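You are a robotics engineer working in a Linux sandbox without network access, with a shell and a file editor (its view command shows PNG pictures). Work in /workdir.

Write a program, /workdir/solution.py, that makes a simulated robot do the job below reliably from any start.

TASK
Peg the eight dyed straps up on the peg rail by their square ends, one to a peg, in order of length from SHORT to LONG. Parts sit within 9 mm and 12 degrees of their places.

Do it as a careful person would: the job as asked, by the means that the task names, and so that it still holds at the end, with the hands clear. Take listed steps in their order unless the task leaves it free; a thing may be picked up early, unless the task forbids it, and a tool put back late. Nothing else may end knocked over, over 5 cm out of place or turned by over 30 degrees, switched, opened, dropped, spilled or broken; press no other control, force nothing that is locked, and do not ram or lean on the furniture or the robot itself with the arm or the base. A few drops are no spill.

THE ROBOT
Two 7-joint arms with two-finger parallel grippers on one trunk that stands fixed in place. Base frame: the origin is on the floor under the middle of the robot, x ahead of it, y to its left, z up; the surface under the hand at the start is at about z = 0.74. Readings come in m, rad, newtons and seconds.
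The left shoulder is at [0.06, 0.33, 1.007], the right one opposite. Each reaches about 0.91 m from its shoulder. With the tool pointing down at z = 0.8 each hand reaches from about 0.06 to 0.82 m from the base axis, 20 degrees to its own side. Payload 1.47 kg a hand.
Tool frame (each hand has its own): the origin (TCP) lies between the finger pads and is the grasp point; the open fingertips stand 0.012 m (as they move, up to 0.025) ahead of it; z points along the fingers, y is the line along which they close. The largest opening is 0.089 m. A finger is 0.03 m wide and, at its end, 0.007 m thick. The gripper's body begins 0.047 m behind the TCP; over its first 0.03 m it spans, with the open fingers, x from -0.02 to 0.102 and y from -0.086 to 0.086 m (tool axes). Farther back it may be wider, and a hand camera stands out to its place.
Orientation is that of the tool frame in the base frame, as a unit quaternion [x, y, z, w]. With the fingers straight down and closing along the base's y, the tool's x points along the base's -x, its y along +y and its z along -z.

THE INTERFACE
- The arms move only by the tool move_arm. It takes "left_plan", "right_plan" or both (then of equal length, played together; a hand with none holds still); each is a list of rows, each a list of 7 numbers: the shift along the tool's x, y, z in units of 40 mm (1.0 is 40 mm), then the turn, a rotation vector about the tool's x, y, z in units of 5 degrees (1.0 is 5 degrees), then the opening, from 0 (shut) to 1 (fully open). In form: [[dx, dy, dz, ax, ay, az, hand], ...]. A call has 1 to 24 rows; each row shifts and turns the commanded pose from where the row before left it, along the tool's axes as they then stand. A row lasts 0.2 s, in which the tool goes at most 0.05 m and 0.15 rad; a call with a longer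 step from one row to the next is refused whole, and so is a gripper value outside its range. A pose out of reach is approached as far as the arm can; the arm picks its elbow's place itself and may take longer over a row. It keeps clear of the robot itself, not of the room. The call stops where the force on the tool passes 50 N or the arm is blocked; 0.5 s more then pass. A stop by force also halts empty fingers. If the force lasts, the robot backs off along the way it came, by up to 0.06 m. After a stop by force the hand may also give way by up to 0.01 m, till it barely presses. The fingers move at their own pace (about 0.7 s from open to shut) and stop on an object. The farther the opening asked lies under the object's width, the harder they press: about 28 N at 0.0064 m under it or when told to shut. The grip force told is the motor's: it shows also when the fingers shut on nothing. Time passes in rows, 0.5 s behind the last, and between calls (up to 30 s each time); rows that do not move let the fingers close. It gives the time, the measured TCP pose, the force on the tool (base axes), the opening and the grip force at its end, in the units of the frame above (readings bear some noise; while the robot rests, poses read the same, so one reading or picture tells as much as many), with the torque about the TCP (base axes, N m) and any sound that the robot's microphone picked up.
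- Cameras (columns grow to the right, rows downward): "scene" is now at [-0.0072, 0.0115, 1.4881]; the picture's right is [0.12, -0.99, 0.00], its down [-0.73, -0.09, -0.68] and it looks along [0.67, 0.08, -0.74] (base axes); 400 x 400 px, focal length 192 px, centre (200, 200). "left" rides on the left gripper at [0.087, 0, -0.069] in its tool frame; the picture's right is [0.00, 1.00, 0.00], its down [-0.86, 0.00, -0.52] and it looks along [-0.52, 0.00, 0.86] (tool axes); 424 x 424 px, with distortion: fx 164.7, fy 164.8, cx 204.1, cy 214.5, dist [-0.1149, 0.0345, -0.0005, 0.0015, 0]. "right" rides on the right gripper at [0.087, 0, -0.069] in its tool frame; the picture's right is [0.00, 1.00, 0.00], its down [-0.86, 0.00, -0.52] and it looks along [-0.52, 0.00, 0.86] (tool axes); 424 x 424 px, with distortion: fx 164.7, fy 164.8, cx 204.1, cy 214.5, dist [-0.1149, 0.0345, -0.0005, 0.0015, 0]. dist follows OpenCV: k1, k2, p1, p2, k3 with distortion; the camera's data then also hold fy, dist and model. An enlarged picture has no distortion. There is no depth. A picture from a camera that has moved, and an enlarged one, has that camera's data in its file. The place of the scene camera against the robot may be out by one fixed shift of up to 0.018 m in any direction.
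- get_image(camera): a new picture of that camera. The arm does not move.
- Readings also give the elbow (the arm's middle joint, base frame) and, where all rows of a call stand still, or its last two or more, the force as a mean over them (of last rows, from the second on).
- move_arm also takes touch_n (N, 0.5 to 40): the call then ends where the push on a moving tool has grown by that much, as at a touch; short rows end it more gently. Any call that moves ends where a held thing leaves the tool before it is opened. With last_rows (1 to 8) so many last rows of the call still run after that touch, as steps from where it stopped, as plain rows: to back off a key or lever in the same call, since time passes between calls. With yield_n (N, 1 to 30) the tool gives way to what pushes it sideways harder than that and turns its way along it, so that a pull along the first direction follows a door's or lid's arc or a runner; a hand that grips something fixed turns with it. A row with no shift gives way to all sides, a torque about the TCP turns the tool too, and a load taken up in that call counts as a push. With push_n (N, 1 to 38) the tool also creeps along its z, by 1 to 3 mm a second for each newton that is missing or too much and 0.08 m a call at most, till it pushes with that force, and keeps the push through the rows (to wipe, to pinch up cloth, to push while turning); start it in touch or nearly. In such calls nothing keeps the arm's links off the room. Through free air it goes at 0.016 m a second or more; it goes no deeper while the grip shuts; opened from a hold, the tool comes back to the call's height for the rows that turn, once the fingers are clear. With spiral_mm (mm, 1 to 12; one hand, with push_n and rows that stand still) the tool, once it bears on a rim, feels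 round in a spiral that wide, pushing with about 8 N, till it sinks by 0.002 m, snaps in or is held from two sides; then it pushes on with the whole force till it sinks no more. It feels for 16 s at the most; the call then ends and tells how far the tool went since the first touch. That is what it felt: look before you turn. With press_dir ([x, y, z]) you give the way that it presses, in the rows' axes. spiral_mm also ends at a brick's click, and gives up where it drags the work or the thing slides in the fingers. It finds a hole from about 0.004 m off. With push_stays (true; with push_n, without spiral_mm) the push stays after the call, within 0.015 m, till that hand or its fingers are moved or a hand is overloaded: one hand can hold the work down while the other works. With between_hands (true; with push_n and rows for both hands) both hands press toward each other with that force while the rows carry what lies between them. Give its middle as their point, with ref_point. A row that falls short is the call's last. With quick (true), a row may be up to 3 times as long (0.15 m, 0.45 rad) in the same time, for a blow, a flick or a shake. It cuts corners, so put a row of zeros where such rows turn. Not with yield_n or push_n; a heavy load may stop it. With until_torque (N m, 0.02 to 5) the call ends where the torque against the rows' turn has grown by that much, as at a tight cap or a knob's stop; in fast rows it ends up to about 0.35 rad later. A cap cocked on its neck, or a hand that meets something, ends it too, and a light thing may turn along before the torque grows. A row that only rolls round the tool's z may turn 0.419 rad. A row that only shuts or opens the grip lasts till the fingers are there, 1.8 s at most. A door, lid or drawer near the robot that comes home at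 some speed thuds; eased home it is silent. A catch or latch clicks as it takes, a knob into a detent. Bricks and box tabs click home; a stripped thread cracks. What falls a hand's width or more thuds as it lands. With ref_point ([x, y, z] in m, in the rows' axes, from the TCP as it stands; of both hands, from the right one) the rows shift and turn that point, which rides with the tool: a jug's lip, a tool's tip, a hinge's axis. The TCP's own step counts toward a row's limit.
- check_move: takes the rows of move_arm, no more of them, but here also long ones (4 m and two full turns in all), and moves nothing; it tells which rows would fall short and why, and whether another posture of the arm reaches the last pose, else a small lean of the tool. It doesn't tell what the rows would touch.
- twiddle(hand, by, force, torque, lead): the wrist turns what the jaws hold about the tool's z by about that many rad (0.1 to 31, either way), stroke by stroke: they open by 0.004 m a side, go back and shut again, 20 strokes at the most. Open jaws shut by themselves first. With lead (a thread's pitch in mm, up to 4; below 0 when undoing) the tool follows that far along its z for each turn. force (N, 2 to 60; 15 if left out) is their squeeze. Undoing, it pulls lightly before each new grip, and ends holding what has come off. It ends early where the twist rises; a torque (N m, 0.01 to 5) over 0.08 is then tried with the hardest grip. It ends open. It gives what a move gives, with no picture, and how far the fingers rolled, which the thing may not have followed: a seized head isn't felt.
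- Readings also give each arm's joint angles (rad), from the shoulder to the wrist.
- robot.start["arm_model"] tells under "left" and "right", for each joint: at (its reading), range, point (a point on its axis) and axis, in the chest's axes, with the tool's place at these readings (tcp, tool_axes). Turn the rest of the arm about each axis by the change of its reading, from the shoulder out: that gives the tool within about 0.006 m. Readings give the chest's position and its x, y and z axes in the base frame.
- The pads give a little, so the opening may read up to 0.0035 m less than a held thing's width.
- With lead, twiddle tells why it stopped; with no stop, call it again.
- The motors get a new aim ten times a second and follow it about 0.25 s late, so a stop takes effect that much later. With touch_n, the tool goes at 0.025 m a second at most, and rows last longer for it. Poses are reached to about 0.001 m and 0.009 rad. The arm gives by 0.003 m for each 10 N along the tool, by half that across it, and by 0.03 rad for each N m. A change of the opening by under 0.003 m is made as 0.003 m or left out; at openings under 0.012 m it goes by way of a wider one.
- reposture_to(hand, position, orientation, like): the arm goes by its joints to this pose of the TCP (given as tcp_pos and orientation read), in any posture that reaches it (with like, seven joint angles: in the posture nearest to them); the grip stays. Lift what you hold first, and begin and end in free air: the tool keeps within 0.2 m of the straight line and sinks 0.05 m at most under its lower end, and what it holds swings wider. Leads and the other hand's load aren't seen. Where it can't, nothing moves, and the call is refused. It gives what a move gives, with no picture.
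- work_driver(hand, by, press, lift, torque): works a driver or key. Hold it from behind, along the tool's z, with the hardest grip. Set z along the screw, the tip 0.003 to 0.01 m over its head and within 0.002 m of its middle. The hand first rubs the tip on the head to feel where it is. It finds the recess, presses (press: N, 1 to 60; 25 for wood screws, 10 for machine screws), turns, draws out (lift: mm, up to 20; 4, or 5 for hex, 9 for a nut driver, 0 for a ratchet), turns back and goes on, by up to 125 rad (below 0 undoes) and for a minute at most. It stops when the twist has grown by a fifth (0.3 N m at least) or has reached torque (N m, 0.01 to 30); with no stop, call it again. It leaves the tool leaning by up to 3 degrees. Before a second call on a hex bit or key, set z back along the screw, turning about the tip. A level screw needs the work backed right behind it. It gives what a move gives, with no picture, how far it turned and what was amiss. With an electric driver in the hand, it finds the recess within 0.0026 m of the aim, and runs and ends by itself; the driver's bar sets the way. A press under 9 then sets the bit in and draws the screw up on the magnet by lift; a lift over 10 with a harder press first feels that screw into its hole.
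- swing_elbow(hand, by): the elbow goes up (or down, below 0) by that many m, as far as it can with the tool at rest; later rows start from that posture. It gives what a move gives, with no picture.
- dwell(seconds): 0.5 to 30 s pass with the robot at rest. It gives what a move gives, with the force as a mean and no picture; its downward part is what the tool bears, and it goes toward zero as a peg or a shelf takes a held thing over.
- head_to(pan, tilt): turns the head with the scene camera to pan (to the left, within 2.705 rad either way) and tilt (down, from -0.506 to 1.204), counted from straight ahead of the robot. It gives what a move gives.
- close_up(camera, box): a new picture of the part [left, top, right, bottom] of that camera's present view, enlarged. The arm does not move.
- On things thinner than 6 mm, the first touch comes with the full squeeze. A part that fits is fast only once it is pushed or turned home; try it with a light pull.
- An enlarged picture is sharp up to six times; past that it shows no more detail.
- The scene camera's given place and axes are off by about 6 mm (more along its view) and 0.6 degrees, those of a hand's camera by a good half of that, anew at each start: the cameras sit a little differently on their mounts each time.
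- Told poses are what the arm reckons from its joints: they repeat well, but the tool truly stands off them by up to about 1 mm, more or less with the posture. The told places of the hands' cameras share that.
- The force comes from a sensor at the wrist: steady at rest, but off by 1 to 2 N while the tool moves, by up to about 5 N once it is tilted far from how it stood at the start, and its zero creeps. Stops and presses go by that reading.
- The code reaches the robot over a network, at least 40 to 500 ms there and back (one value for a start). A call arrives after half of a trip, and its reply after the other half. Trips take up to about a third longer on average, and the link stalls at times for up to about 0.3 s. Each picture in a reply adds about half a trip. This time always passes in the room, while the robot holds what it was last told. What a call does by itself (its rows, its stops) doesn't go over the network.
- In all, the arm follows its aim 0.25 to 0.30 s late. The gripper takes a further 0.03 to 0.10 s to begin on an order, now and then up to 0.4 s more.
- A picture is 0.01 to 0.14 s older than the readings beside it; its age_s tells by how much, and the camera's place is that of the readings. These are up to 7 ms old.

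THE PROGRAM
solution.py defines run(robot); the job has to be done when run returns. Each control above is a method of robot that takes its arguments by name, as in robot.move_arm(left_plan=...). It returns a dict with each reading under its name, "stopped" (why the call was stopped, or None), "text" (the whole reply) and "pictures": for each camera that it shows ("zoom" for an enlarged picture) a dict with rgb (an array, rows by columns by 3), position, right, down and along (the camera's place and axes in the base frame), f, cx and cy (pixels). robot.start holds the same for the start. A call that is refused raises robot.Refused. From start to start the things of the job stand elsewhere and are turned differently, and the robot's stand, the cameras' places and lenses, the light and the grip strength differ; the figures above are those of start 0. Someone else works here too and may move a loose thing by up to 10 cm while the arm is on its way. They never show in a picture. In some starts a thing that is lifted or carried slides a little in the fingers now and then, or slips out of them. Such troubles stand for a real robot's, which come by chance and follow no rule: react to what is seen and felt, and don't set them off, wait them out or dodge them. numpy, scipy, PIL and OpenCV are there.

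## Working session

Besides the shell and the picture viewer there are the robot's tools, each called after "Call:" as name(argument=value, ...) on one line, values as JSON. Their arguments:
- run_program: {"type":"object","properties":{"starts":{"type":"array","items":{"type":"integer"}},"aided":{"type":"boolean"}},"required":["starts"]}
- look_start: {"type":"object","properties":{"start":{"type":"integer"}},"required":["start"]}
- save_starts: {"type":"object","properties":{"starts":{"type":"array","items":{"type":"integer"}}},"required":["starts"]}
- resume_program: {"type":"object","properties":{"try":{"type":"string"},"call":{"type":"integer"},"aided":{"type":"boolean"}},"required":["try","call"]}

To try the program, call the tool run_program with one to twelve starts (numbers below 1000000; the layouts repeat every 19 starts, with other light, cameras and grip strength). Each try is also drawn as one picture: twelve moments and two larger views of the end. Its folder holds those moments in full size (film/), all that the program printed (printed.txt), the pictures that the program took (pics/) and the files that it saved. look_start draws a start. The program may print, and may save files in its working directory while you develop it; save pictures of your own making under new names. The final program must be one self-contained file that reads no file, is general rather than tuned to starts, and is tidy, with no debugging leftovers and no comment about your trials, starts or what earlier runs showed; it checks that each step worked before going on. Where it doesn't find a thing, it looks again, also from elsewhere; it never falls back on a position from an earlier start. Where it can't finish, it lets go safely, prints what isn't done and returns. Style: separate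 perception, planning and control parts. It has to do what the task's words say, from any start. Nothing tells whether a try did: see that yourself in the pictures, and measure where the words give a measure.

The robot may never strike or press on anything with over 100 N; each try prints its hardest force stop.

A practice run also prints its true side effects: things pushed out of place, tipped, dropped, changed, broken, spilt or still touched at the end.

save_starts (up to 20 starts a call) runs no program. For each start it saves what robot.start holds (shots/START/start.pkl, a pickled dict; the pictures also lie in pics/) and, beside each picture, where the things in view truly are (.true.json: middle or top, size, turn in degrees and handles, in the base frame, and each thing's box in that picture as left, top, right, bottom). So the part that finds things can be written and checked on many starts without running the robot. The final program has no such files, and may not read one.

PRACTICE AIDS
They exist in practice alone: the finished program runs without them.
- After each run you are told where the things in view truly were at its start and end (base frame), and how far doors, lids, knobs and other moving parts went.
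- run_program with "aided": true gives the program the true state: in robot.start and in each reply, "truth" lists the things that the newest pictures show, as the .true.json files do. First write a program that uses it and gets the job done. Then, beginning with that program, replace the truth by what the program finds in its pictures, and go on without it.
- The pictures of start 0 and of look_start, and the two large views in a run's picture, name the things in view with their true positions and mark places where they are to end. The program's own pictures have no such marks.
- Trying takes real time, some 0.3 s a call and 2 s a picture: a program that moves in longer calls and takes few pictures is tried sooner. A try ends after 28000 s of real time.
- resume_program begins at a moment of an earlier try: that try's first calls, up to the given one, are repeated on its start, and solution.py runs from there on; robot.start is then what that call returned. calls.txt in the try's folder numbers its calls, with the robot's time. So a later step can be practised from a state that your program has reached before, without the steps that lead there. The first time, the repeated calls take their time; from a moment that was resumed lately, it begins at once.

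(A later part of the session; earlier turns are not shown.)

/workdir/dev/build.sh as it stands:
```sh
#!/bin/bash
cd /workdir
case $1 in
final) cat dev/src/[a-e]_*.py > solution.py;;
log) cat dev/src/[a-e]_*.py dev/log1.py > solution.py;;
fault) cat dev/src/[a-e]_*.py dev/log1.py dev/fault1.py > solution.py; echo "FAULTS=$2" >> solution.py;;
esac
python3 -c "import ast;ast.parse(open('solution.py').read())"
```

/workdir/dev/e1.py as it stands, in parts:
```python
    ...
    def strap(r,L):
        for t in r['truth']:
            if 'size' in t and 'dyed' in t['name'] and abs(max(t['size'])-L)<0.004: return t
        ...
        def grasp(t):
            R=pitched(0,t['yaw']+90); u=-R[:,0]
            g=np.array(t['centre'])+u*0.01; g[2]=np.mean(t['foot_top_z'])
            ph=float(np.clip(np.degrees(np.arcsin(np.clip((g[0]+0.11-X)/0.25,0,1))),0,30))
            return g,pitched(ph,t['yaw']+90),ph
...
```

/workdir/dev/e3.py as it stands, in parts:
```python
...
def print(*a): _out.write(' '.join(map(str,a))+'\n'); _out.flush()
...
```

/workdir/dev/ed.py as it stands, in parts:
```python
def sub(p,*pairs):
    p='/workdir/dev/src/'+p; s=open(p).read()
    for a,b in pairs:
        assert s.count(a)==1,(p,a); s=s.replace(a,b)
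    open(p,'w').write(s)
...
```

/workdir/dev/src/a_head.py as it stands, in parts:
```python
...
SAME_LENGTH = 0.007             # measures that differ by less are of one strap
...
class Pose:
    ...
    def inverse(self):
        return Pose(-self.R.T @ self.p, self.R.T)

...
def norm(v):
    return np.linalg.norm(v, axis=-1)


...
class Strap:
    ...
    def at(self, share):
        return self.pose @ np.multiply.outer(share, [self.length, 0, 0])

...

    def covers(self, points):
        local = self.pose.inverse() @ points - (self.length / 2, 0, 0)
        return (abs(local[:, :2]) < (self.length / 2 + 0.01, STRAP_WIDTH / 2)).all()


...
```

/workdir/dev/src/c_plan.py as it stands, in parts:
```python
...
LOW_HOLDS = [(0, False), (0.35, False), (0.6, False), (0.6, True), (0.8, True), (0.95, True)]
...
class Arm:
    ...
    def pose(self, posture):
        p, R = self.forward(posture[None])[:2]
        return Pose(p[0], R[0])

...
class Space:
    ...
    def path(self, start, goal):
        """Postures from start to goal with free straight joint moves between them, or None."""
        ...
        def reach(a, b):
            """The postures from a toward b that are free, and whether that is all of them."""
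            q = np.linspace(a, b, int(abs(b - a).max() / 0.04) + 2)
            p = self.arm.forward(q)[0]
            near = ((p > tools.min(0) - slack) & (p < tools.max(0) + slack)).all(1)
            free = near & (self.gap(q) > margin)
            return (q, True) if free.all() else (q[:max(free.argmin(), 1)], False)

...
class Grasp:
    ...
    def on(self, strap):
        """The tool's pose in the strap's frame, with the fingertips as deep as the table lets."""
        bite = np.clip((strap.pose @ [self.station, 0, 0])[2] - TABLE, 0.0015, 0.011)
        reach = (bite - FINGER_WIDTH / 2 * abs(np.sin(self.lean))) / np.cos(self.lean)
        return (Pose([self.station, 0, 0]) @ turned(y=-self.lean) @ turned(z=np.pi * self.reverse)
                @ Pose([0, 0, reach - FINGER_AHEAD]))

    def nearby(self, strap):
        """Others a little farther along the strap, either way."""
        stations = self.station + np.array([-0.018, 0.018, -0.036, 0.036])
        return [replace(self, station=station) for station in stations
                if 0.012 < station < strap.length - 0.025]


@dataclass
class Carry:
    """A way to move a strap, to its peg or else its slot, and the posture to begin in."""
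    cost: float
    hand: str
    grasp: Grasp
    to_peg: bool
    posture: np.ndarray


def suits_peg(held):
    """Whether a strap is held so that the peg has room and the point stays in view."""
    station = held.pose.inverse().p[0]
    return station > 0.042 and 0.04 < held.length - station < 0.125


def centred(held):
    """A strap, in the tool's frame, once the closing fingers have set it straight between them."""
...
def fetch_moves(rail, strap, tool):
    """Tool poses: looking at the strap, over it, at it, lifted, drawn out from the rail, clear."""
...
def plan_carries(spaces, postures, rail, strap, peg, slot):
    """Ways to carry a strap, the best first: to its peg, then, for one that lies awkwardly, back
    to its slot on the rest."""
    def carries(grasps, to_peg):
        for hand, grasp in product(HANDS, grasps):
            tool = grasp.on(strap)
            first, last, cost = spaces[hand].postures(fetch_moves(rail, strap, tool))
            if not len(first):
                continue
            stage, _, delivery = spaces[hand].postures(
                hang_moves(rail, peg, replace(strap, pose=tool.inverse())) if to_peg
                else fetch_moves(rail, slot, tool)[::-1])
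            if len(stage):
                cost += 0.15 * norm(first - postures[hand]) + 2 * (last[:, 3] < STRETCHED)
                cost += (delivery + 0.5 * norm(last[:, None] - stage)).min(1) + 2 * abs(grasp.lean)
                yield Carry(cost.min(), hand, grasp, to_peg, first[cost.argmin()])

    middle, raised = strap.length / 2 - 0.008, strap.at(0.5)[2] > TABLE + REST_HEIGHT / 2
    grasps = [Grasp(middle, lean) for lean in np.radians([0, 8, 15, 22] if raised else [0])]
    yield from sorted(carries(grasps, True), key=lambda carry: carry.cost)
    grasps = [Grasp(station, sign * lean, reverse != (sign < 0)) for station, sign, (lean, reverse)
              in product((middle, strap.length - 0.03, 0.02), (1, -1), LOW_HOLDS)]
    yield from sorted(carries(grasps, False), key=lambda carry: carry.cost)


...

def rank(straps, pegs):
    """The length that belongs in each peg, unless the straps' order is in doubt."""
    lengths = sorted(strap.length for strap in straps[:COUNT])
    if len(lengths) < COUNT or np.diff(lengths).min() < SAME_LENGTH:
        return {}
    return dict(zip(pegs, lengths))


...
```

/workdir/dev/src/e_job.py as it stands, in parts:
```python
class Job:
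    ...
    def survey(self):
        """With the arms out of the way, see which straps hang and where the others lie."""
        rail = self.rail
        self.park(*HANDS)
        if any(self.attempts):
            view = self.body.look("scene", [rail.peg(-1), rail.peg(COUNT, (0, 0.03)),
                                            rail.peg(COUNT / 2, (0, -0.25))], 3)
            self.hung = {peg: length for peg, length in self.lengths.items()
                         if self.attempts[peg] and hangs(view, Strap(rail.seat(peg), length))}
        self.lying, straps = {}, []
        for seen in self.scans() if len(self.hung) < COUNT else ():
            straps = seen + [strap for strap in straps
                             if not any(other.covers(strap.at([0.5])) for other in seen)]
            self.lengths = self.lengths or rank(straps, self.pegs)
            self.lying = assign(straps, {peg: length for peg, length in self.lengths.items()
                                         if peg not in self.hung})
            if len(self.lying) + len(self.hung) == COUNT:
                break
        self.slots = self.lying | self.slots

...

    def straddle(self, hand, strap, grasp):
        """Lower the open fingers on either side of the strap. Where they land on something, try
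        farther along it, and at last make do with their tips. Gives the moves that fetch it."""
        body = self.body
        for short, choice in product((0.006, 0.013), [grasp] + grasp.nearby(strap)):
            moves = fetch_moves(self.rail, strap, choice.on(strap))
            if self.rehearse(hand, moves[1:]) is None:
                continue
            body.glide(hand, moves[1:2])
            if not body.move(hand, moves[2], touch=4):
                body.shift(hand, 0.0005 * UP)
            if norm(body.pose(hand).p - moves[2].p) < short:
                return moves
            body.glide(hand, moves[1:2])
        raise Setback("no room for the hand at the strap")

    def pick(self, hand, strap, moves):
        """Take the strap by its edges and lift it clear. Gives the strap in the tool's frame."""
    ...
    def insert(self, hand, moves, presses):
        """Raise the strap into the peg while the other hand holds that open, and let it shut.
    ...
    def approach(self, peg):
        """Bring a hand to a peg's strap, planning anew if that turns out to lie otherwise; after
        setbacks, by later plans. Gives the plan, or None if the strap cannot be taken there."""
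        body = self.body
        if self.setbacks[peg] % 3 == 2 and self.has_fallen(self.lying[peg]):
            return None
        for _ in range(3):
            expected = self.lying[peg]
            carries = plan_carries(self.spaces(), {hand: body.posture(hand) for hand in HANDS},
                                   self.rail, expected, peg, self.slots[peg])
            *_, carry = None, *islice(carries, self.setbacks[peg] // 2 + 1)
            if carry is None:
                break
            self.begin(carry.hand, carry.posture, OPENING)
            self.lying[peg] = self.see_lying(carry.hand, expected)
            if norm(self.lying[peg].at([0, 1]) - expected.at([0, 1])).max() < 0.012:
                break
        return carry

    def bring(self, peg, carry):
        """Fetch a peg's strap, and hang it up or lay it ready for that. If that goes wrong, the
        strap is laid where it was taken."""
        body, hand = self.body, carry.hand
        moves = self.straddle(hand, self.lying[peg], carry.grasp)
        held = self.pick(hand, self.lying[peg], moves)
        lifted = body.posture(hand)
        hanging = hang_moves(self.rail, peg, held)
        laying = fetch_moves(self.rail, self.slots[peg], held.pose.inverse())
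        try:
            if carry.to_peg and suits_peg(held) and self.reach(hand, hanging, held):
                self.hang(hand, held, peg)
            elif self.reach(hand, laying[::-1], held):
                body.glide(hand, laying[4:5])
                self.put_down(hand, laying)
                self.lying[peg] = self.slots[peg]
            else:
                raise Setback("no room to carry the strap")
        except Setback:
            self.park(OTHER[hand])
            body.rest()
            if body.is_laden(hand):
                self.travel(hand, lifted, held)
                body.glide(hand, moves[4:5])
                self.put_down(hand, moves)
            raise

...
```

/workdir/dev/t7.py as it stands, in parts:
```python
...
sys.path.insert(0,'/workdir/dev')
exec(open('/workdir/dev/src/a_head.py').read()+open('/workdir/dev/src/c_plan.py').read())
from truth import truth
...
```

View /tmp/m.png

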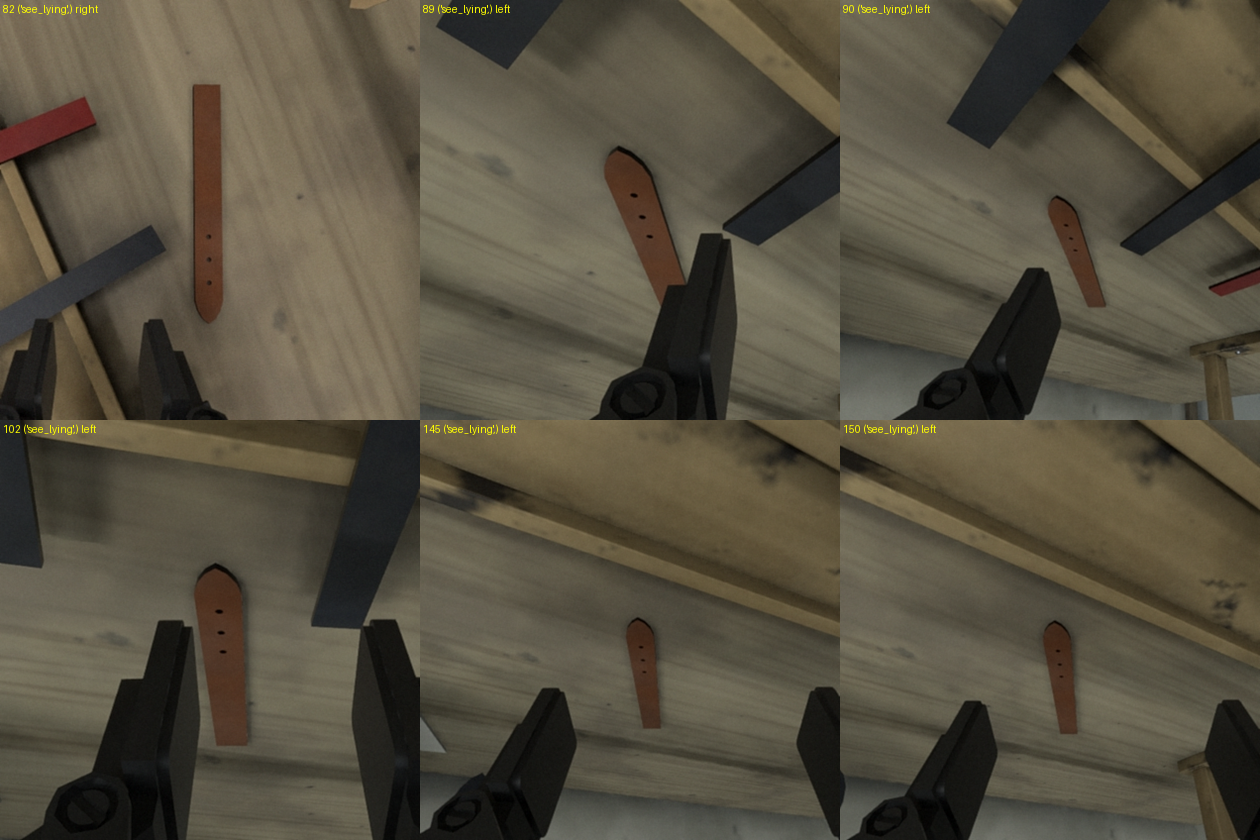

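```bash
cd /workdir; cat dev/ed.py; cat > /tmp/e.py <<'EOF'
import sys; sys.path.insert(0,'/workdir/dev')
def sub(f,a,b):
    p='/workdir/dev/src/'+f+'.py'; s=open(p).read(); assert s.count(a)==1,(f,a,s.count(a)); open(p,'w').write(s.replace(a,b))
sub('a_head','''    def covers(self, points):
''','''    def is_near(self, other):
        return norm(self.at([0, 1]) - other.at([0, 1])).max() < 0.012

    def covers(self, points):
''')
sub('c_plan','''    def nearby(self, strap):
        """Others a little farther along the strap, either way."""
        stations = self.station + np.array([-0.018, 0.018, -0.036, 0.036])
        return [replace(self, station=station) for station in stations
                if 0.012 < station < strap.length - 0.025]

''','')
sub('c_plan','''    posture: np.ndarray


def suits_peg(held):
    """Whether a strap is held so that the peg has room and the point stays in view."""
    station = held.pose.inverse().p[0]
    return station > 0.042 and 0.04 < held.length - station < 0.125
''','''    posture: np.ndarray

    def grasps(self, length):
        """Its grasp, then others a little farther along the strap, either way. Those for a peg
        leave room for its jaws and keep the point in view."""
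        low, high = (max(0.042, length - 0.125), length - 0.04) if self.to_peg else (0.012, length)
        stations = self.grasp.station + np.array([0, -0.018, 0.018, -0.036, 0.036])
        return [replace(self.grasp, station=station) for station in stations
                if low < station < min(high, length - 0.03)]
''')
sub('c_plan','''product((middle, strap.length - 0.03, 0.02), (1, -1), LOW_HOLDS)]
    yield from sorted(carries(grasps, False), key=lambda carry: carry.cost)
''','''product((middle, strap.length - 0.038, 0.02), (1, -1), LOW_HOLDS)]
    if not strap.is_near(slot):
        yield from sorted(carries(grasps, False), key=lambda carry: carry.cost)
''')
sub('c_plan','''def rank(straps, pegs):''','''def distinct(straps, lengths):
    """One sighting of each strap: the first that is of one of these lengths, or else the first."""
    straps = sorted(straps, key=lambda strap: all(abs(strap.length - length) > SAME_LENGTH
                                                  for length in lengths))
    return [strap for k, strap in enumerate(straps)
            if not any(other.covers(strap.at([0.4, 0.6])) for other in straps[:k])]


def rank(straps, pegs):''')
sub('e_job','''            straps = seen + [strap for strap in straps
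                             if not any(other.covers(strap.at([0.5])) for other in seen)]
''','''            straps = distinct(seen + straps, self.lengths.values())
''')
sub('e_job','''    def straddle(self, hand, strap, grasp):''','''    def straddle(self, hand, strap, grasps):''')
sub('e_job','''        for short, choice in product((0.006, 0.013), [grasp] + grasp.nearby(strap)):
            moves = fetch_moves(self.rail, strap, choice.on(strap))''','''        for short, grasp in product((0.006, 0.013), grasps):
            moves = fetch_moves(self.rail, strap, grasp.on(strap))''')
sub('e_job','''            if norm(self.lying[peg].at([0, 1]) - expected.at([0, 1])).max() < 0.012:''','''            if self.lying[peg].is_near(expected):''')
sub('e_job','''        body, hand = self.body, carry.hand
        moves = self.straddle(hand, self.lying[peg], carry.grasp)
        held = self.pick(hand, self.lying[peg], moves)
''','''        body, hand, strap, slot = self.body, carry.hand, self.lying[peg], self.slots[peg]
        moves = self.straddle(hand, strap, carry.grasps(strap.length))
        held = self.pick(hand, strap, moves)
''')
sub('e_job','''self.slots[peg], held.pose.inverse())''','''slot, held.pose.inverse())''')
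sub('e_job','''carry.to_peg and suits_peg(held) and self''','''carry.to_peg and self''')
sub('e_job','''            elif self.reach(hand, laying[::-1], held):''','''            elif not strap.is_near(slot) and self.reach(hand, laying[::-1], held):''')
sub('e_job','''                self.lying[peg] = self.slots[peg]''','''                self.lying[peg] = slot''')
EOF
python3 /tmp/e.py
```

```text
def sub(p,*pairs):
    p='/workdir/dev/src/'+p; s=open(p).read()
    for a,b in pairs:
        assert s.count(a)==1,(p,a); s=s.replace(a,b)
    open(p,'w').write(s)
def between(p,a,b,new):
    p='/workdir/dev/src/'+p; s=open(p).read(); i=s.index(a); j=s.index(b,i) if b else len(s)
    open(p,'w').write(s[:i]+new+s[j:])
```

```bash
cd /workdir; cat > /tmp/e.py <<'EOF'
import sys; sys.path.insert(0,'/workdir/dev')
from ed import *
sub('c_plan.py',('''        low, high = (max(0.042, length - 0.125), length - 0.04) if self.to_peg else (0.012, length)
        stations = self.grasp.station + np.array([0, -0.018, 0.018, -0.036, 0.036])
        return [replace(self.grasp, station=station) for station in stations
                if low < station < min(high, length - 0.03)]
''','''        least = max(0.042, length - 0.125) if self.to_peg else 0.012
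        stations = self.grasp.station + np.array([-0.018, 0.018, -0.036, 0.036])
        return [self.grasp] + [replace(self.grasp, station=station) for station in stations
                               if least < station < length - 0.04]
'''))
EOF
python3 /tmp/e.py; dev/build.sh log; mkdir -p dev/bak/v2; cp dev/src/* dev/bak/v2/; python3 -c "
for l,b in zip([3,4,11,14,15,18,17,0,6,9],range(1,11)): print(19*(7000*b+13)+l,end=', ')"
```

```text
133250, 266251, 399258, 532261, 665262, 798265, 931264, 1064247, 1197253, 1330256, 
```

Call:
run_program(starts=[133250,266251,399258,532261,665262,798265,931264,19000,19025,19047,19060,6668])

```text
start 133250: the program ran to its end; ended at 485 s after 338 calls; force stops 0; side effects: none; picture: runs/035_start133250/film.png
truly, at the start (base frame, m): black dyed short strap middle [0.629, -0.064, 0.759], turned -88.0 degrees; brown dyed short strap middle [0.621, 0.144, 0.759], turned -88.0 degrees; black dyed short strap middle [0.634, -0.168, 0.759], turned -88.0 degrees; beige dyed short strap middle [0.625, 0.04, 0.759], turned -88.0 degrees; brown dyed short strap middle [0.619, 0.196, 0.759], turned -88.0 degrees; black dyed short strap middle [0.631, -0.116, 0.759], turned -88.0 degrees; red dyed short strap middle [0.623, 0.092, 0.759], turned -88.0 degrees; black dyed short strap middle [0.627, -0.012, 0.759], turned -88.0 degrees; seventh rail peg jaw middle [0.675, -0.15, 1.022], turned to -0.0 degrees (shut 0.0, open 27.0); second rail peg jaw middle [0.675, 0.15, 1.022], turned to -0.0 degrees (shut 0.0, open 27.0); eighth rail peg jaw middle [0.675, -0.21, 1.022], turned to -0.0 degrees (shut 0.0, open 27.0); first rail peg jaw middle [0.675, 0.21, 1.022], turned to -0.0 degrees (shut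 0.0, open 27.0); sixth rail peg jaw middle [0.675, -0.09, 1.022], turned to -0.0 degrees (shut 0.0, open 27.0); third rail peg jaw middle [0.675, 0.09, 1.022], turned to -0.0 degrees (shut 0.0, open 27.0); fifth rail peg jaw middle [0.675, -0.03, 1.022], turned to -0.0 degrees (shut 0.0, open 27.0); fourth rail peg jaw middle [0.675, 0.03, 1.022], turned to -0.0 degrees (shut 0.0, open 27.0)
truly, at the end (base frame, m): black dyed short strap middle [0.679, 0.211, 0.958], turned -90.0 degrees; brown dyed short strap middle [0.679, 0.151, 0.951], turned -90.0 degrees; black dyed short strap middle [0.679, 0.09, 0.944], turned -90.0 degrees; beige dyed short strap middle [0.679, 0.031, 0.935], turned -90.0 degrees; brown dyed short strap middle [0.679, -0.029, 0.928], turned -90.0 degrees; black dyed short strap middle [0.679, -0.09, 0.917], turned -90.0 degrees; red dyed short strap middle [0.679, -0.15, 0.914], turned -90.0 degrees; black dyed short strap middle [0.679, -0.209, 0.903], turned -90.0 degrees; eighth rail peg jaw middle [0.675, -0.21, 1.022], turned to 5.2 degrees (shut 0.0, open 27.0); first rail peg jaw middle [0.675, 0.21, 1.022], turned to 4.9 degrees (shut 0.0, open 27.0); seventh rail peg jaw middle [0.674, -0.15, 1.023], turned to 6.5 degrees (shut 0.0, open 27.0); second rail peg jaw middle [0.675, 0.15, 1.022], turned to 4.8 degrees (shut 0.0, open 27.0); third rail peg jaw middle [0.675, 0.09, 1.023], turned to 6.5 degrees (shut 0.0, open 27.0); sixth rail peg jaw middle [0.675, -0.09, 1.022], turned to 4.8 degrees (shut 0.0, open 27.0)
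truly, parts that move: seventh rail peg jaw turns from 0 (shut) to 27 (open) degrees: -0 at the start, -0 to 19.2 on the way, 6.5 at the end; second rail peg jaw turns from 0 (shut) to 27 (open) degrees: -0 at the start, -0 to 17.9 on the way, 4.8 at the end; eighth rail peg jaw turns from 0 (shut) to 27 (open) degrees: -0 at the start, -0 to 21 on the way, 5.2 at the end; first rail peg jaw turns from 0 (shut) to 27 (open) degrees: -0 at the start, -0 to 18.9 on the way, 4.9 at the end; sixth rail peg jaw turns from 0 (shut) to 27 (open) degrees: -0 at the start, -0 to 17.3 on the way, 4.8 at the end; third rail peg jaw turns from 0 (shut) to 27 (open) degrees: -0 at the start, -0 to 19.9 on the way, 6.5 at the end; fifth rail peg jaw turns from 0 (shut) to 27 (open) degrees: -0 at the start, -0 to 17.1 on the way, 4.9 at the end; fourth rail peg jaw turns from 0 (shut) to 27 (open) degrees: -0 at the start, -0 to 19.2 on the way, 5.2 at the end
All straps hang in their pegs, from SHORT to LONG.

start 266251: the program ran to its end; ended at 468 s after 342 calls; force stops 0; side effects: none; picture: runs/035_start266251/film.png
truly, at the start (base frame, m): black dyed short strap middle [0.515, -0.124, 0.759], turned -88.0 degrees; brown dyed short strap middle [0.508, 0.084, 0.759], turned -88.0 degrees; black dyed short strap middle [0.518, -0.227, 0.759], turned -88.0 degrees; beige dyed short strap middle [0.511, -0.02, 0.759], turned -88.0 degrees; brown dyed short strap middle [0.506, 0.136, 0.759], turned -88.0 degrees; black dyed short strap middle [0.516, -0.176, 0.759], turned -88.0 degrees; red dyed short strap middle [0.509, 0.032, 0.759], turned -88.0 degrees; black dyed short strap middle [0.513, -0.072, 0.759], turned -88.0 degrees;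 second rail peg jaw middle [0.575, 0.1, 1.022], turned to -0.0 degrees (shut 0.0, open 27.0); third rail peg jaw middle [0.575, 0.04, 1.022], turned to -0.0 degrees (shut 0.0, open 27.0); first rail peg jaw middle [0.575, 0.16, 1.022], turned to -0.0 degrees (shut 0.0, open 27.0); fourth rail peg jaw middle [0.575, -0.02, 1.022], turned to -0.0 degrees (shut 0.0, open 27.0); fifth rail peg jaw middle [0.575, -0.08, 1.022], turned to -0.0 degrees (shut 0.0, open 27.0); seventh rail peg jaw middle [0.575, -0.2, 1.022], turned to -0.0 degrees (shut 0.0, open 27.0); eighth rail peg jaw middle [0.575, -0.26, 1.022], turned to -0.0 degrees (shut 0.0, open 27.0); sixth rail peg jaw middle [0.575, -0.14, 1.022], turned to -0.0 degrees (shut 0.0, open 27.0)
truly, at the end (base frame, m): black dyed short strap middle [0.579, 0.16, 0.955], turned -90.0 degrees; brown dyed short strap middle [0.579, 0.1, 0.95], turned -90.0 degrees; black dyed short strap middle [0.579, 0.039, 0.942], turned -90.0 degrees; beige dyed short strap middle [0.579, -0.02, 0.933], turned -90.0 degrees; brown dyed short strap middle [0.579, -0.08, 0.927], turned -90.0 degrees; black dyed short strap middle [0.579, -0.14, 0.918], turned -90.0 degrees; red dyed short strap middle [0.579, -0.2, 0.91], turned -90.0 degrees; black dyed short strap middle [0.579, -0.26, 0.904], turned -90.0 degrees; eighth rail peg jaw middle [0.575, -0.26, 1.022], turned to 5.0 degrees (shut 0.0, open 27.0); seventh rail peg jaw middle [0.575, -0.2, 1.022], turned to 5.1 degrees (shut 0.0, open 27.0); first rail peg jaw middle [0.575, 0.16, 1.022], turned to 5.1 degrees (shut 0.0, open 27.0); sixth rail peg jaw middle [0.575, -0.14, 1.022], turned to 5.2 degrees (shut 0.0, open 27.0); second rail peg jaw middle [0.575, 0.1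, 1.022], turned to 5.0 degrees (shut 0.0, open 27.0); fifth rail peg jaw middle [0.575, -0.08, 1.022], turned to 4.7 degrees (shut 0.0, open 27.0); third rail peg jaw middle [0.575, 0.04, 1.022], turned to 4.8 degrees (shut 0.0, open 27.0); fourth rail peg jaw middle [0.575, -0.02, 1.022], turned to 4.7 degrees (shut 0.0, open 27.0)
truly, parts that move: second rail peg jaw turns from 0 (shut) to 27 (open) degrees: -0 at the start, -0 to 19.4 on the way, 5 at the end; third rail peg jaw turns from 0 (shut) to 27 (open) degrees: -0 at the start, -0 to 16.9 on the way, 4.8 at the end; first rail peg jaw turns from 0 (shut) to 27 (open) degrees: -0 at the start, -0 to 20.7 on the way, 5.1 at the end; fourth rail peg jaw turns from 0 (shut) to 27 (open) degrees: -0 at the start, -0 to 17.8 on the way, 4.7 at the end; fifth rail peg jaw turns from 0 (shut) to 27 (open) degrees: -0 at the start, -0 to 14.1 on the way, 4.7 at the end; seventh rail peg jaw turns from 0 (shut) to 27 (open) degrees: -0 at the start, -0 to 19.8 on the way, 5.1 at the end; eighth rail peg jaw turns from 0 (shut) to 27 (open) degrees: -0 at the start, -0 to 19.5 on the way, 5 at the end; sixth rail peg jaw turns from 0 (shut) to 27 (open) degrees: -0 at the start, -0 to 21 on the way, 5.2 at the end
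All straps hang in their pegs, from SHORT to LONG.

start 399258: the program ran to its end; ended at 582 s after 419 calls; force stops 0; side effects: none; picture: runs/035_start399258/film.png
truly, at the start (base frame, m): black dyed short strap middle [0.586, -0.022, 0.759], turned -97.0 degrees; brown dyed short strap middle [0.611, 0.184, 0.759], turned -97.0 degrees; black dyed short strap middle [0.574, -0.126, 0.759], turned -97.0 degrees; beige dyed short strap middle [0.598, 0.081, 0.759], turned -97.0 degrees; brown dyed short strap middle [0.617, 0.236, 0.759], turned -97.0 degrees; black dyed short strap middle [0.58, -0.074, 0.759], turned -97.0 degrees; red dyed short strap middle [0.604, 0.133, 0.759], turned -97.0 degrees; black dyed short strap middle [0.592, 0.029, 0.759], turned -97.0 degrees; seventh rail peg jaw middle [0.775, -0.1, 1.022], turned to -0.0 degrees (shut 0.0, open 27.0); sixth rail peg jaw middle [0.775, -0.04, 1.022], turned to -0.0 degrees (shut 0.0, open 27.0); eighth rail peg jaw middle [0.775, -0.16, 1.022], turned to -0.0 degrees (shut 0.0, open 27.0); fifth rail peg jaw middle [0.775, 0.02, 1.022], turned to -0.0 degrees (shut 0.0, open 27.0)
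truly, at the end (base frame, m): black dyed short strap middle [0.779, 0.259, 0.959], turned -90.0 degrees; brown dyed short strap middle [0.779, 0.199, 0.95], turned -90.0 degrees; black dyed short strap middle [0.779, 0.138, 0.944], turned -90.0 degrees; beige dyed short strap middle [0.779, 0.078, 0.936], turned -90.0 degrees; brown dyed short strap middle [0.779, 0.018, 0.928], turned -90.0 degrees; black dyed short strap middle [0.779, -0.04, 0.92], turned -90.0 degrees; red dyed short strap middle [0.779, -0.101, 0.911], turned -90.0 degrees; black dyed short strap middle [0.779, -0.161, 0.904], turned -90.0 degrees
truly, parts that move: seventh rail peg jaw turns from 0 (shut) to 27 (open) degrees: -0 at the start, -0 to 19.6 on the way, 6.5 at the end; sixth rail peg jaw turns from 0 (shut) to 27 (open) degrees: -0 at the start, -0 to 20 on the way, 5.1 at the end; eighth rail peg jaw turns from 0 (shut) to 27 (open) degrees: -0 at the start, -0 to 19.9 on the way, 5.1 at the end; fifth rail peg jaw turns from 0 (shut) to 27 (open) degrees: -0 at the start, -0 to 18.3 on the way, 5 at the end; first rail peg jaw turns from 0 (shut) to 27 (open) degrees: -0 at the start, -0 to 16.5 on the way, 5.2 at the end; second rail peg jaw turns from 0 (shut) to 27 (open) degrees: -0 at the start, -0 to 18.9 on the way, 5.1 at the end; third rail peg jaw turns from 0 (shut) to 27 (open) degrees: -0 at the start, -0 to 20.2 on the way, 5.3 at the end; fourth rail peg jaw turns from 0 (shut) to 27 (open) degrees: -0 at the start, -0 to 20.6 on the way, 5.4 at the end
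Peg 2: the peg does not hold the strap; looking again.
All straps hang in their pegs, from SHORT to LONG.

start 532261: the program ran to its end; ended at 645 s after 440 calls; force stops 0; side effects: none; picture: runs/035_start532261/film.png
truly, at the start (base frame, m): black dyed short strap middle [0.609, -0.082, 0.759], turned -96.0 degrees; brown dyed short strap middle [0.631, 0.124, 0.759], turned -96.0 degrees; black dyed short strap middle [0.597, -0.186, 0.759], turned -96.0 degrees; beige dyed short strap middle [0.62, 0.021, 0.759], turned -96.0 degrees; brown dyed short strap middle [0.637, 0.176, 0.759], turned -96.0 degrees; black dyed short strap middle [0.603, -0.134, 0.759], turned -96.0 degrees; red dyed short strap middle [0.626, 0.073, 0.759], turned -96.0 degrees; black dyed short strap middle [0.614, -0.031, 0.759], turned -96.0 degrees; first rail peg jaw middle [0.775, 0.21, 1.022], turned to -0.0 degrees (shut 0.0, open 27.0); second rail peg jaw middle [0.775, 0.15, 1.022], turned to -0.0 degrees (shut 0.0, open 27.0)
truly, at the end (base frame, m): black dyed short strap middle [0.779, 0.21, 0.956], turned -90.0 degrees; brown dyed short strap middle [0.779, 0.152, 0.951], turned -90.0 degrees; black dyed short strap middle [0.779, 0.093, 0.944], turned -90.0 degrees; beige dyed short strap middle [0.779, 0.033, 0.937], turned -90.0 degrees; brown dyed short strap middle [0.779, -0.029, 0.927], turned -90.0 degrees; black dyed short strap middle [0.779, -0.089, 0.919], turned -90.0 degrees; red dyed short strap middle [0.779, -0.148, 0.912], turned -90.0 degrees; black dyed short strap middle [0.779, -0.208, 0.906], turned -90.0 degrees
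truly, parts that move: first rail peg jaw turns from 0 (shut) to 27 (open) degrees: -0 at the start, -0 to 19 on the way, 5 at the end; second rail peg jaw turns from 0 (shut) to 27 (open) degrees: -0 at the start, -0 to 20.9 on the way, 5.2 at the end; third rail peg jaw turns from 0 (shut) to 27 (open) degrees: -0 at the start, -0 to 21.1 on the way, 5.3 at the end; fourth rail peg jaw turns from 0 (shut) to 27 (open) degrees: -0 at the start, -0 to 20 on the way, 5.1 at the end; fifth rail peg jaw turns from 0 (shut) to 27 (open) degrees: -0 at the start, -0 to 18.3 on the way, 5 at the end; sixth rail peg jaw turns from 0 (shut) to 27 (open) degrees: -0 at the start, -0 to 18.4 on the way, 4.8 at the end; seventh rail peg jaw turns from 0 (shut) to 27 (open) degrees: -0 at the start, -0 to 21.6 on the way, 5.5 at the end; eighth rail peg jaw turns from 0 (shut) to 27 (open) degrees: -0 at the start, -0 to 18.8 on the way, 5 at the end
Peg 8: the peg's tail was not felt; looking again.
Peg 8: the peg's tail was not felt; looking again.
Peg 8: the strap is not seen in its peg; looking again.
All straps hang in their pegs, from SHORT to LONG.

start 665262: the program ran to its end; ended at 626 s after 421 calls; force stops 0; side effects: none; picture: runs/035_start665262/film.png
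truly, at the start (base frame, m): black dyed short strap middle [0.559, -0.026, 0.759], turned -99.0 degrees; brown dyed short strap middle [0.593, 0.179, 0.759], turned -99.0 degrees; black dyed short strap middle [0.542, -0.129, 0.759], turned -99.0 degrees; beige dyed short strap middle [0.576, 0.077, 0.759], turned -99.0 degrees; brown dyed short strap middle [0.602, 0.23, 0.759], turned -99.0 degrees; black dyed short strap middle [0.551, -0.077, 0.759], turned -99.0 degrees; red dyed short strap middle [0.585, 0.128, 0.759], turned -99.0 degrees; black dyed short strap middle [0.568, 0.025, 0.759], turned -99.0 degrees; eighth rail peg jaw middle [0.775, -0.16, 1.022], turned to -0.0 degrees (shut 0.0, open 27.0)
truly, at the end (base frame, m): black dyed short strap middle [0.779, 0.26, 0.956], turned -90.0 degrees; brown dyed short strap middle [0.779, 0.2, 0.948], turned -90.0 degrees; black dyed short strap middle [0.779, 0.141, 0.942], turned -90.0 degrees; beige dyed short strap middle [0.779, 0.082, 0.936], turned -90.0 degrees; brown dyed short strap middle [0.779, 0.02, 0.926], turned -90.0 degrees; black dyed short strap middle [0.779, -0.041, 0.922], turned -90.0 degrees; red dyed short strap middle [0.779, -0.101, 0.913], turned -90.0 degrees; black dyed short strap middle [0.779, -0.161, 0.908], turned -90.0 degrees
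truly, parts that move: eighth rail peg jaw turns from 0 (shut) to 27 (open) degrees: -0 at the start, -0 to 20.8 on the way, 5.2 at the end; first rail peg jaw turns from 0 (shut) to 27 (open) degrees: -0 at the start, -0 to 16.1 on the way, 6.5 at the end; second rail peg jaw turns from 0 (shut) to 27 (open) degrees: -0 at the start, -0 to 19.9 on the way, 5.4 at the end; third rail peg jaw turns from 0 (shut) to 27 (open) degrees: -0 at the start, -0 to 19.1 on the way, 5 at the end; fourth rail peg jaw turns from 0 (shut) to 27 (open) degrees: -0 at the start, -0 to 20.4 on the way, 6.5 at the end; fifth rail peg jaw turns from 0 (shut) to 27 (open) degrees: -0 at the start, -0 to 16.1 on the way, 4.7 at the end; sixth rail peg jaw turns from 0 (shut) to 27 (open) degrees: -0 at the start, -0 to 19.4 on the way, 5.1 at the end; seventh rail peg jaw turns from 0 (shut) to 27 (open) degrees: -0 at the start, -0 to 20.9 on the way, 5.3 at the end
Peg 4: the strap slipped from the fingers; looking again.
All straps hang in their pegs, from SHORT to LONG.

start 798265: the program ran to its end; ended at 702 s after 471 calls; force stops 0; side effects: none; picture: runs/035_start798265/film.png
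truly, at the start (base frame, m): black dyed short strap middle [0.358, -0.125, 0.759], turned -95.0 degrees; brown dyed short strap middle [0.378, 0.083, 0.759], turned -95.0 degrees; black dyed short strap middle [0.348, -0.228, 0.759], turned -95.0 degrees; beige dyed short strap middle [0.368, -0.021, 0.759], turned -95.0 degrees; brown dyed short strap middle [0.382, 0.134, 0.759], turned -95.0 degrees; black dyed short strap middle [0.353, -0.176, 0.759], turned -95.0 degrees; red dyed short strap middle [0.373, 0.031, 0.759], turned -95.0 degrees; black dyed short strap middle [0.363, -0.073, 0.759], turned -95.0 degrees; second rail peg jaw middle [0.575, 0.1, 1.022], turned to -0.0 degrees (shut 0.0, open 27.0); first rail peg jaw middle [0.575, 0.16, 1.022], turned to -0.0 degrees (shut 0.0, open 27.0); third rail peg jaw middle [0.575, 0.04, 1.022], turned to -0.0 degrees (shut 0.0, open 27.0); fourth rail peg jaw middle [0.575, -0.02, 1.022], turned to -0.0 degrees (shut 0.0, open 27.0); fifth rail peg jaw middle [0.575, -0.08, 1.022], turned to -0.0 degrees (shut 0.0, open 27.0); seventh rail peg jaw middle [0.575, -0.2, 1.022], turned to -0.0 degrees (shut 0.0, open 27.0); sixth rail peg jaw middle [0.575, -0.14, 1.022], turned to -0.0 degrees (shut 0.0, open 27.0); eighth rail peg jaw middle [0.575, -0.26, 1.022], turned to -0.0 degrees (shut 0.0, open 27.0)
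truly, at the end (base frame, m): black dyed short strap middle [0.579, 0.159, 0.957], turned -90.0 degrees; brown dyed short strap middle [0.579, 0.099, 0.95], turned -90.0 degrees; black dyed short strap middle [0.579, 0.04, 0.943], turned -90.0 degrees; beige dyed short strap middle [0.579, -0.021, 0.935], turned 90.0 degrees; brown dyed short strap middle [0.579, -0.081, 0.926], turned -90.0 degrees; black dyed short strap middle [0.579, -0.14, 0.919], turned -90.0 degrees; red dyed short strap middle [0.579, -0.201, 0.911], turned -90.0 degrees; black dyed short strap middle [0.579, -0.261, 0.905], turned -90.0 degrees; eighth rail peg jaw middle [0.574, -0.26, 1.022], turned to 5.3 degrees (shut 0.0, open 27.0); seventh rail peg jaw middle [0.575, -0.2, 1.022], turned to 5.0 degrees (shut 0.0, open 27.0); first rail peg jaw middle [0.575, 0.16, 1.022], turned to 5.2 degrees (shut 0.0, open 27.0); sixth rail peg jaw middle [0.575, -0.14, 1.022], turned to 4.8 degrees (shut 0.0, open 27.0); second rail peg jaw middle [0.575, 0.1, 1.022], turned to 5.0 degrees (shut 0.0, open 27.0); fifth rail peg jaw middle [0.575, -0.08, 1.022], turned to 5.4 degrees (shut 0.0, open 27.0); third rail peg jaw middle [0.575, 0.04, 1.022], turned to 5.2 degrees (shut 0.0, open 27.0); fourth rail peg jaw middle [0.575, -0.02, 1.022], turned to 5.3 degrees (shut 0.0, open 27.0)
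truly, parts that move: second rail peg jaw turns from 0 (shut) to 27 (open) degrees: -0 at the start, -0 to 19.2 on the way, 5 at the end; first rail peg jaw turns from 0 (shut) to 27 (open) degrees: -0 at the start, -0 to 21.2 on the way, 5.2 at the end; third rail peg jaw turns from 0 (shut) to 27 (open) degrees: -0 at the start, -0 to 19.5 on the way, 5.2 at the end; fourth rail peg jaw turns from 0 (shut) to 27 (open) degrees: -0 at the start, -0 to 20.3 on the way, 5.3 at the end; fifth rail peg jaw turns from 0 (shut) to 27 (open) degrees: -0 at the start, -0 to 21.5 on the way, 5.4 at the end; seventh rail peg jaw turns from 0 (shut) to 27 (open) degrees: -0 at the start, -0 to 18.8 on the way, 5 at the end; sixth rail peg jaw turns from 0 (shut) to 27 (open) degrees: -0 at the start, -0 to 18.5 on the way, 4.8 at the end; eighth rail peg jaw turns from 0 (shut) to 27 (open) degrees: -0 at the start, -0 to 21.2 on the way, 5.3 at the end
Peg 4: the strap slipped from the fingers; looking again.
Peg 4: no room for the hand at the strap; looking again.
Peg 4: the left arm was stopped: stopped (left hand): the held thing left the tool; the commanded pose is now the measured one; looking again.
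Peg 4: the strap slipped from the fingers; looking again.
All straps hang in their pegs, from SHORT to LONG.

start 931264: the program ran to its end; ended at 528 s after 342 calls; force stops 0; side effects: none; picture: runs/035_start931264/film.png
truly, at the start (base frame, m): black dyed short strap middle [0.597, -0.08, 0.759], turned -74.0 degrees; brown dyed short strap middle [0.54, 0.12, 0.759], turned -74.0 degrees; black dyed short strap middle [0.626, -0.18, 0.759], turned -74.0 degrees; beige dyed short strap middle [0.568, 0.02, 0.759], turned -74.0 degrees; brown dyed short strap middle [0.526, 0.17, 0.759], turned -74.0 degrees; black dyed short strap middle [0.611, -0.13, 0.759], turned -74.0 degrees; red dyed short strap middle [0.554, 0.07, 0.759], turned -74.0 degrees; black dyed short strap middle [0.583, -0.03, 0.759], turned -74.0 degrees; seventh rail peg jaw middle [0.675, -0.15, 1.022], turned to -0.0 degrees (shut 0.0, open 27.0); eighth rail peg jaw middle [0.675, -0.21, 1.022], turned to -0.0 degrees (shut 0.0, open 27.0); sixth rail peg jaw middle [0.675, -0.09, 1.022], turned to -0.0 degrees (shut 0.0, open 27.0); second rail peg jaw middle [0.675, 0.15, 1.022], turned to -0.0 degrees (shut 0.0, open 27.0); third rail peg jaw middle [0.675, 0.09, 1.022], turned to -0.0 degrees (shut 0.0, open 27.0); first rail peg jaw middle [0.675, 0.21, 1.022], turned to -0.0 degrees (shut 0.0, open 27.0); fifth rail peg jaw middle [0.675, -0.03, 1.022], turned to -0.0 degrees (shut 0.0, open 27.0); fourth rail peg jaw middle [0.675, 0.03, 1.022], turned to -0.0 degrees (shut 0.0, open 27.0)
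truly, at the end (base frame, m): black dyed short strap middle [0.679, 0.21, 0.956], turned -90.0 degrees; brown dyed short strap middle [0.679, 0.15, 0.95], turned -90.0 degrees; black dyed short strap middle [0.679, 0.09, 0.942], turned -90.0 degrees; beige dyed short strap middle [0.679, 0.03, 0.935], turned -90.0 degrees; brown dyed short strap middle [0.679, -0.031, 0.928], turned -90.0 degrees; black dyed short strap middle [0.679, -0.089, 0.915], turned -90.0 degrees; red dyed short strap middle [0.679, -0.15, 0.908], turned -90.0 degrees; black dyed short strap middle [0.679, -0.209, 0.902], turned -90.0 degrees; first rail peg jaw middle [0.675, 0.21, 1.022], turned to 4.9 degrees (shut 0.0, open 27.0); eighth rail peg jaw middle [0.675, -0.21, 1.022], turned to 4.8 degrees (shut 0.0, open 27.0); second rail peg jaw middle [0.675, 0.15, 1.022], turned to 4.7 degrees (shut 0.0, open 27.0); seventh rail peg jaw middle [0.675, -0.15, 1.022], turned to 5.4 degrees (shut 0.0, open 27.0); third rail peg jaw middle [0.675, 0.09, 1.022], turned to 5.3 degrees (shut 0.0, open 27.0); sixth rail peg jaw middle [0.675, -0.09, 1.022], turned to 5.3 degrees (shut 0.0, open 27.0)
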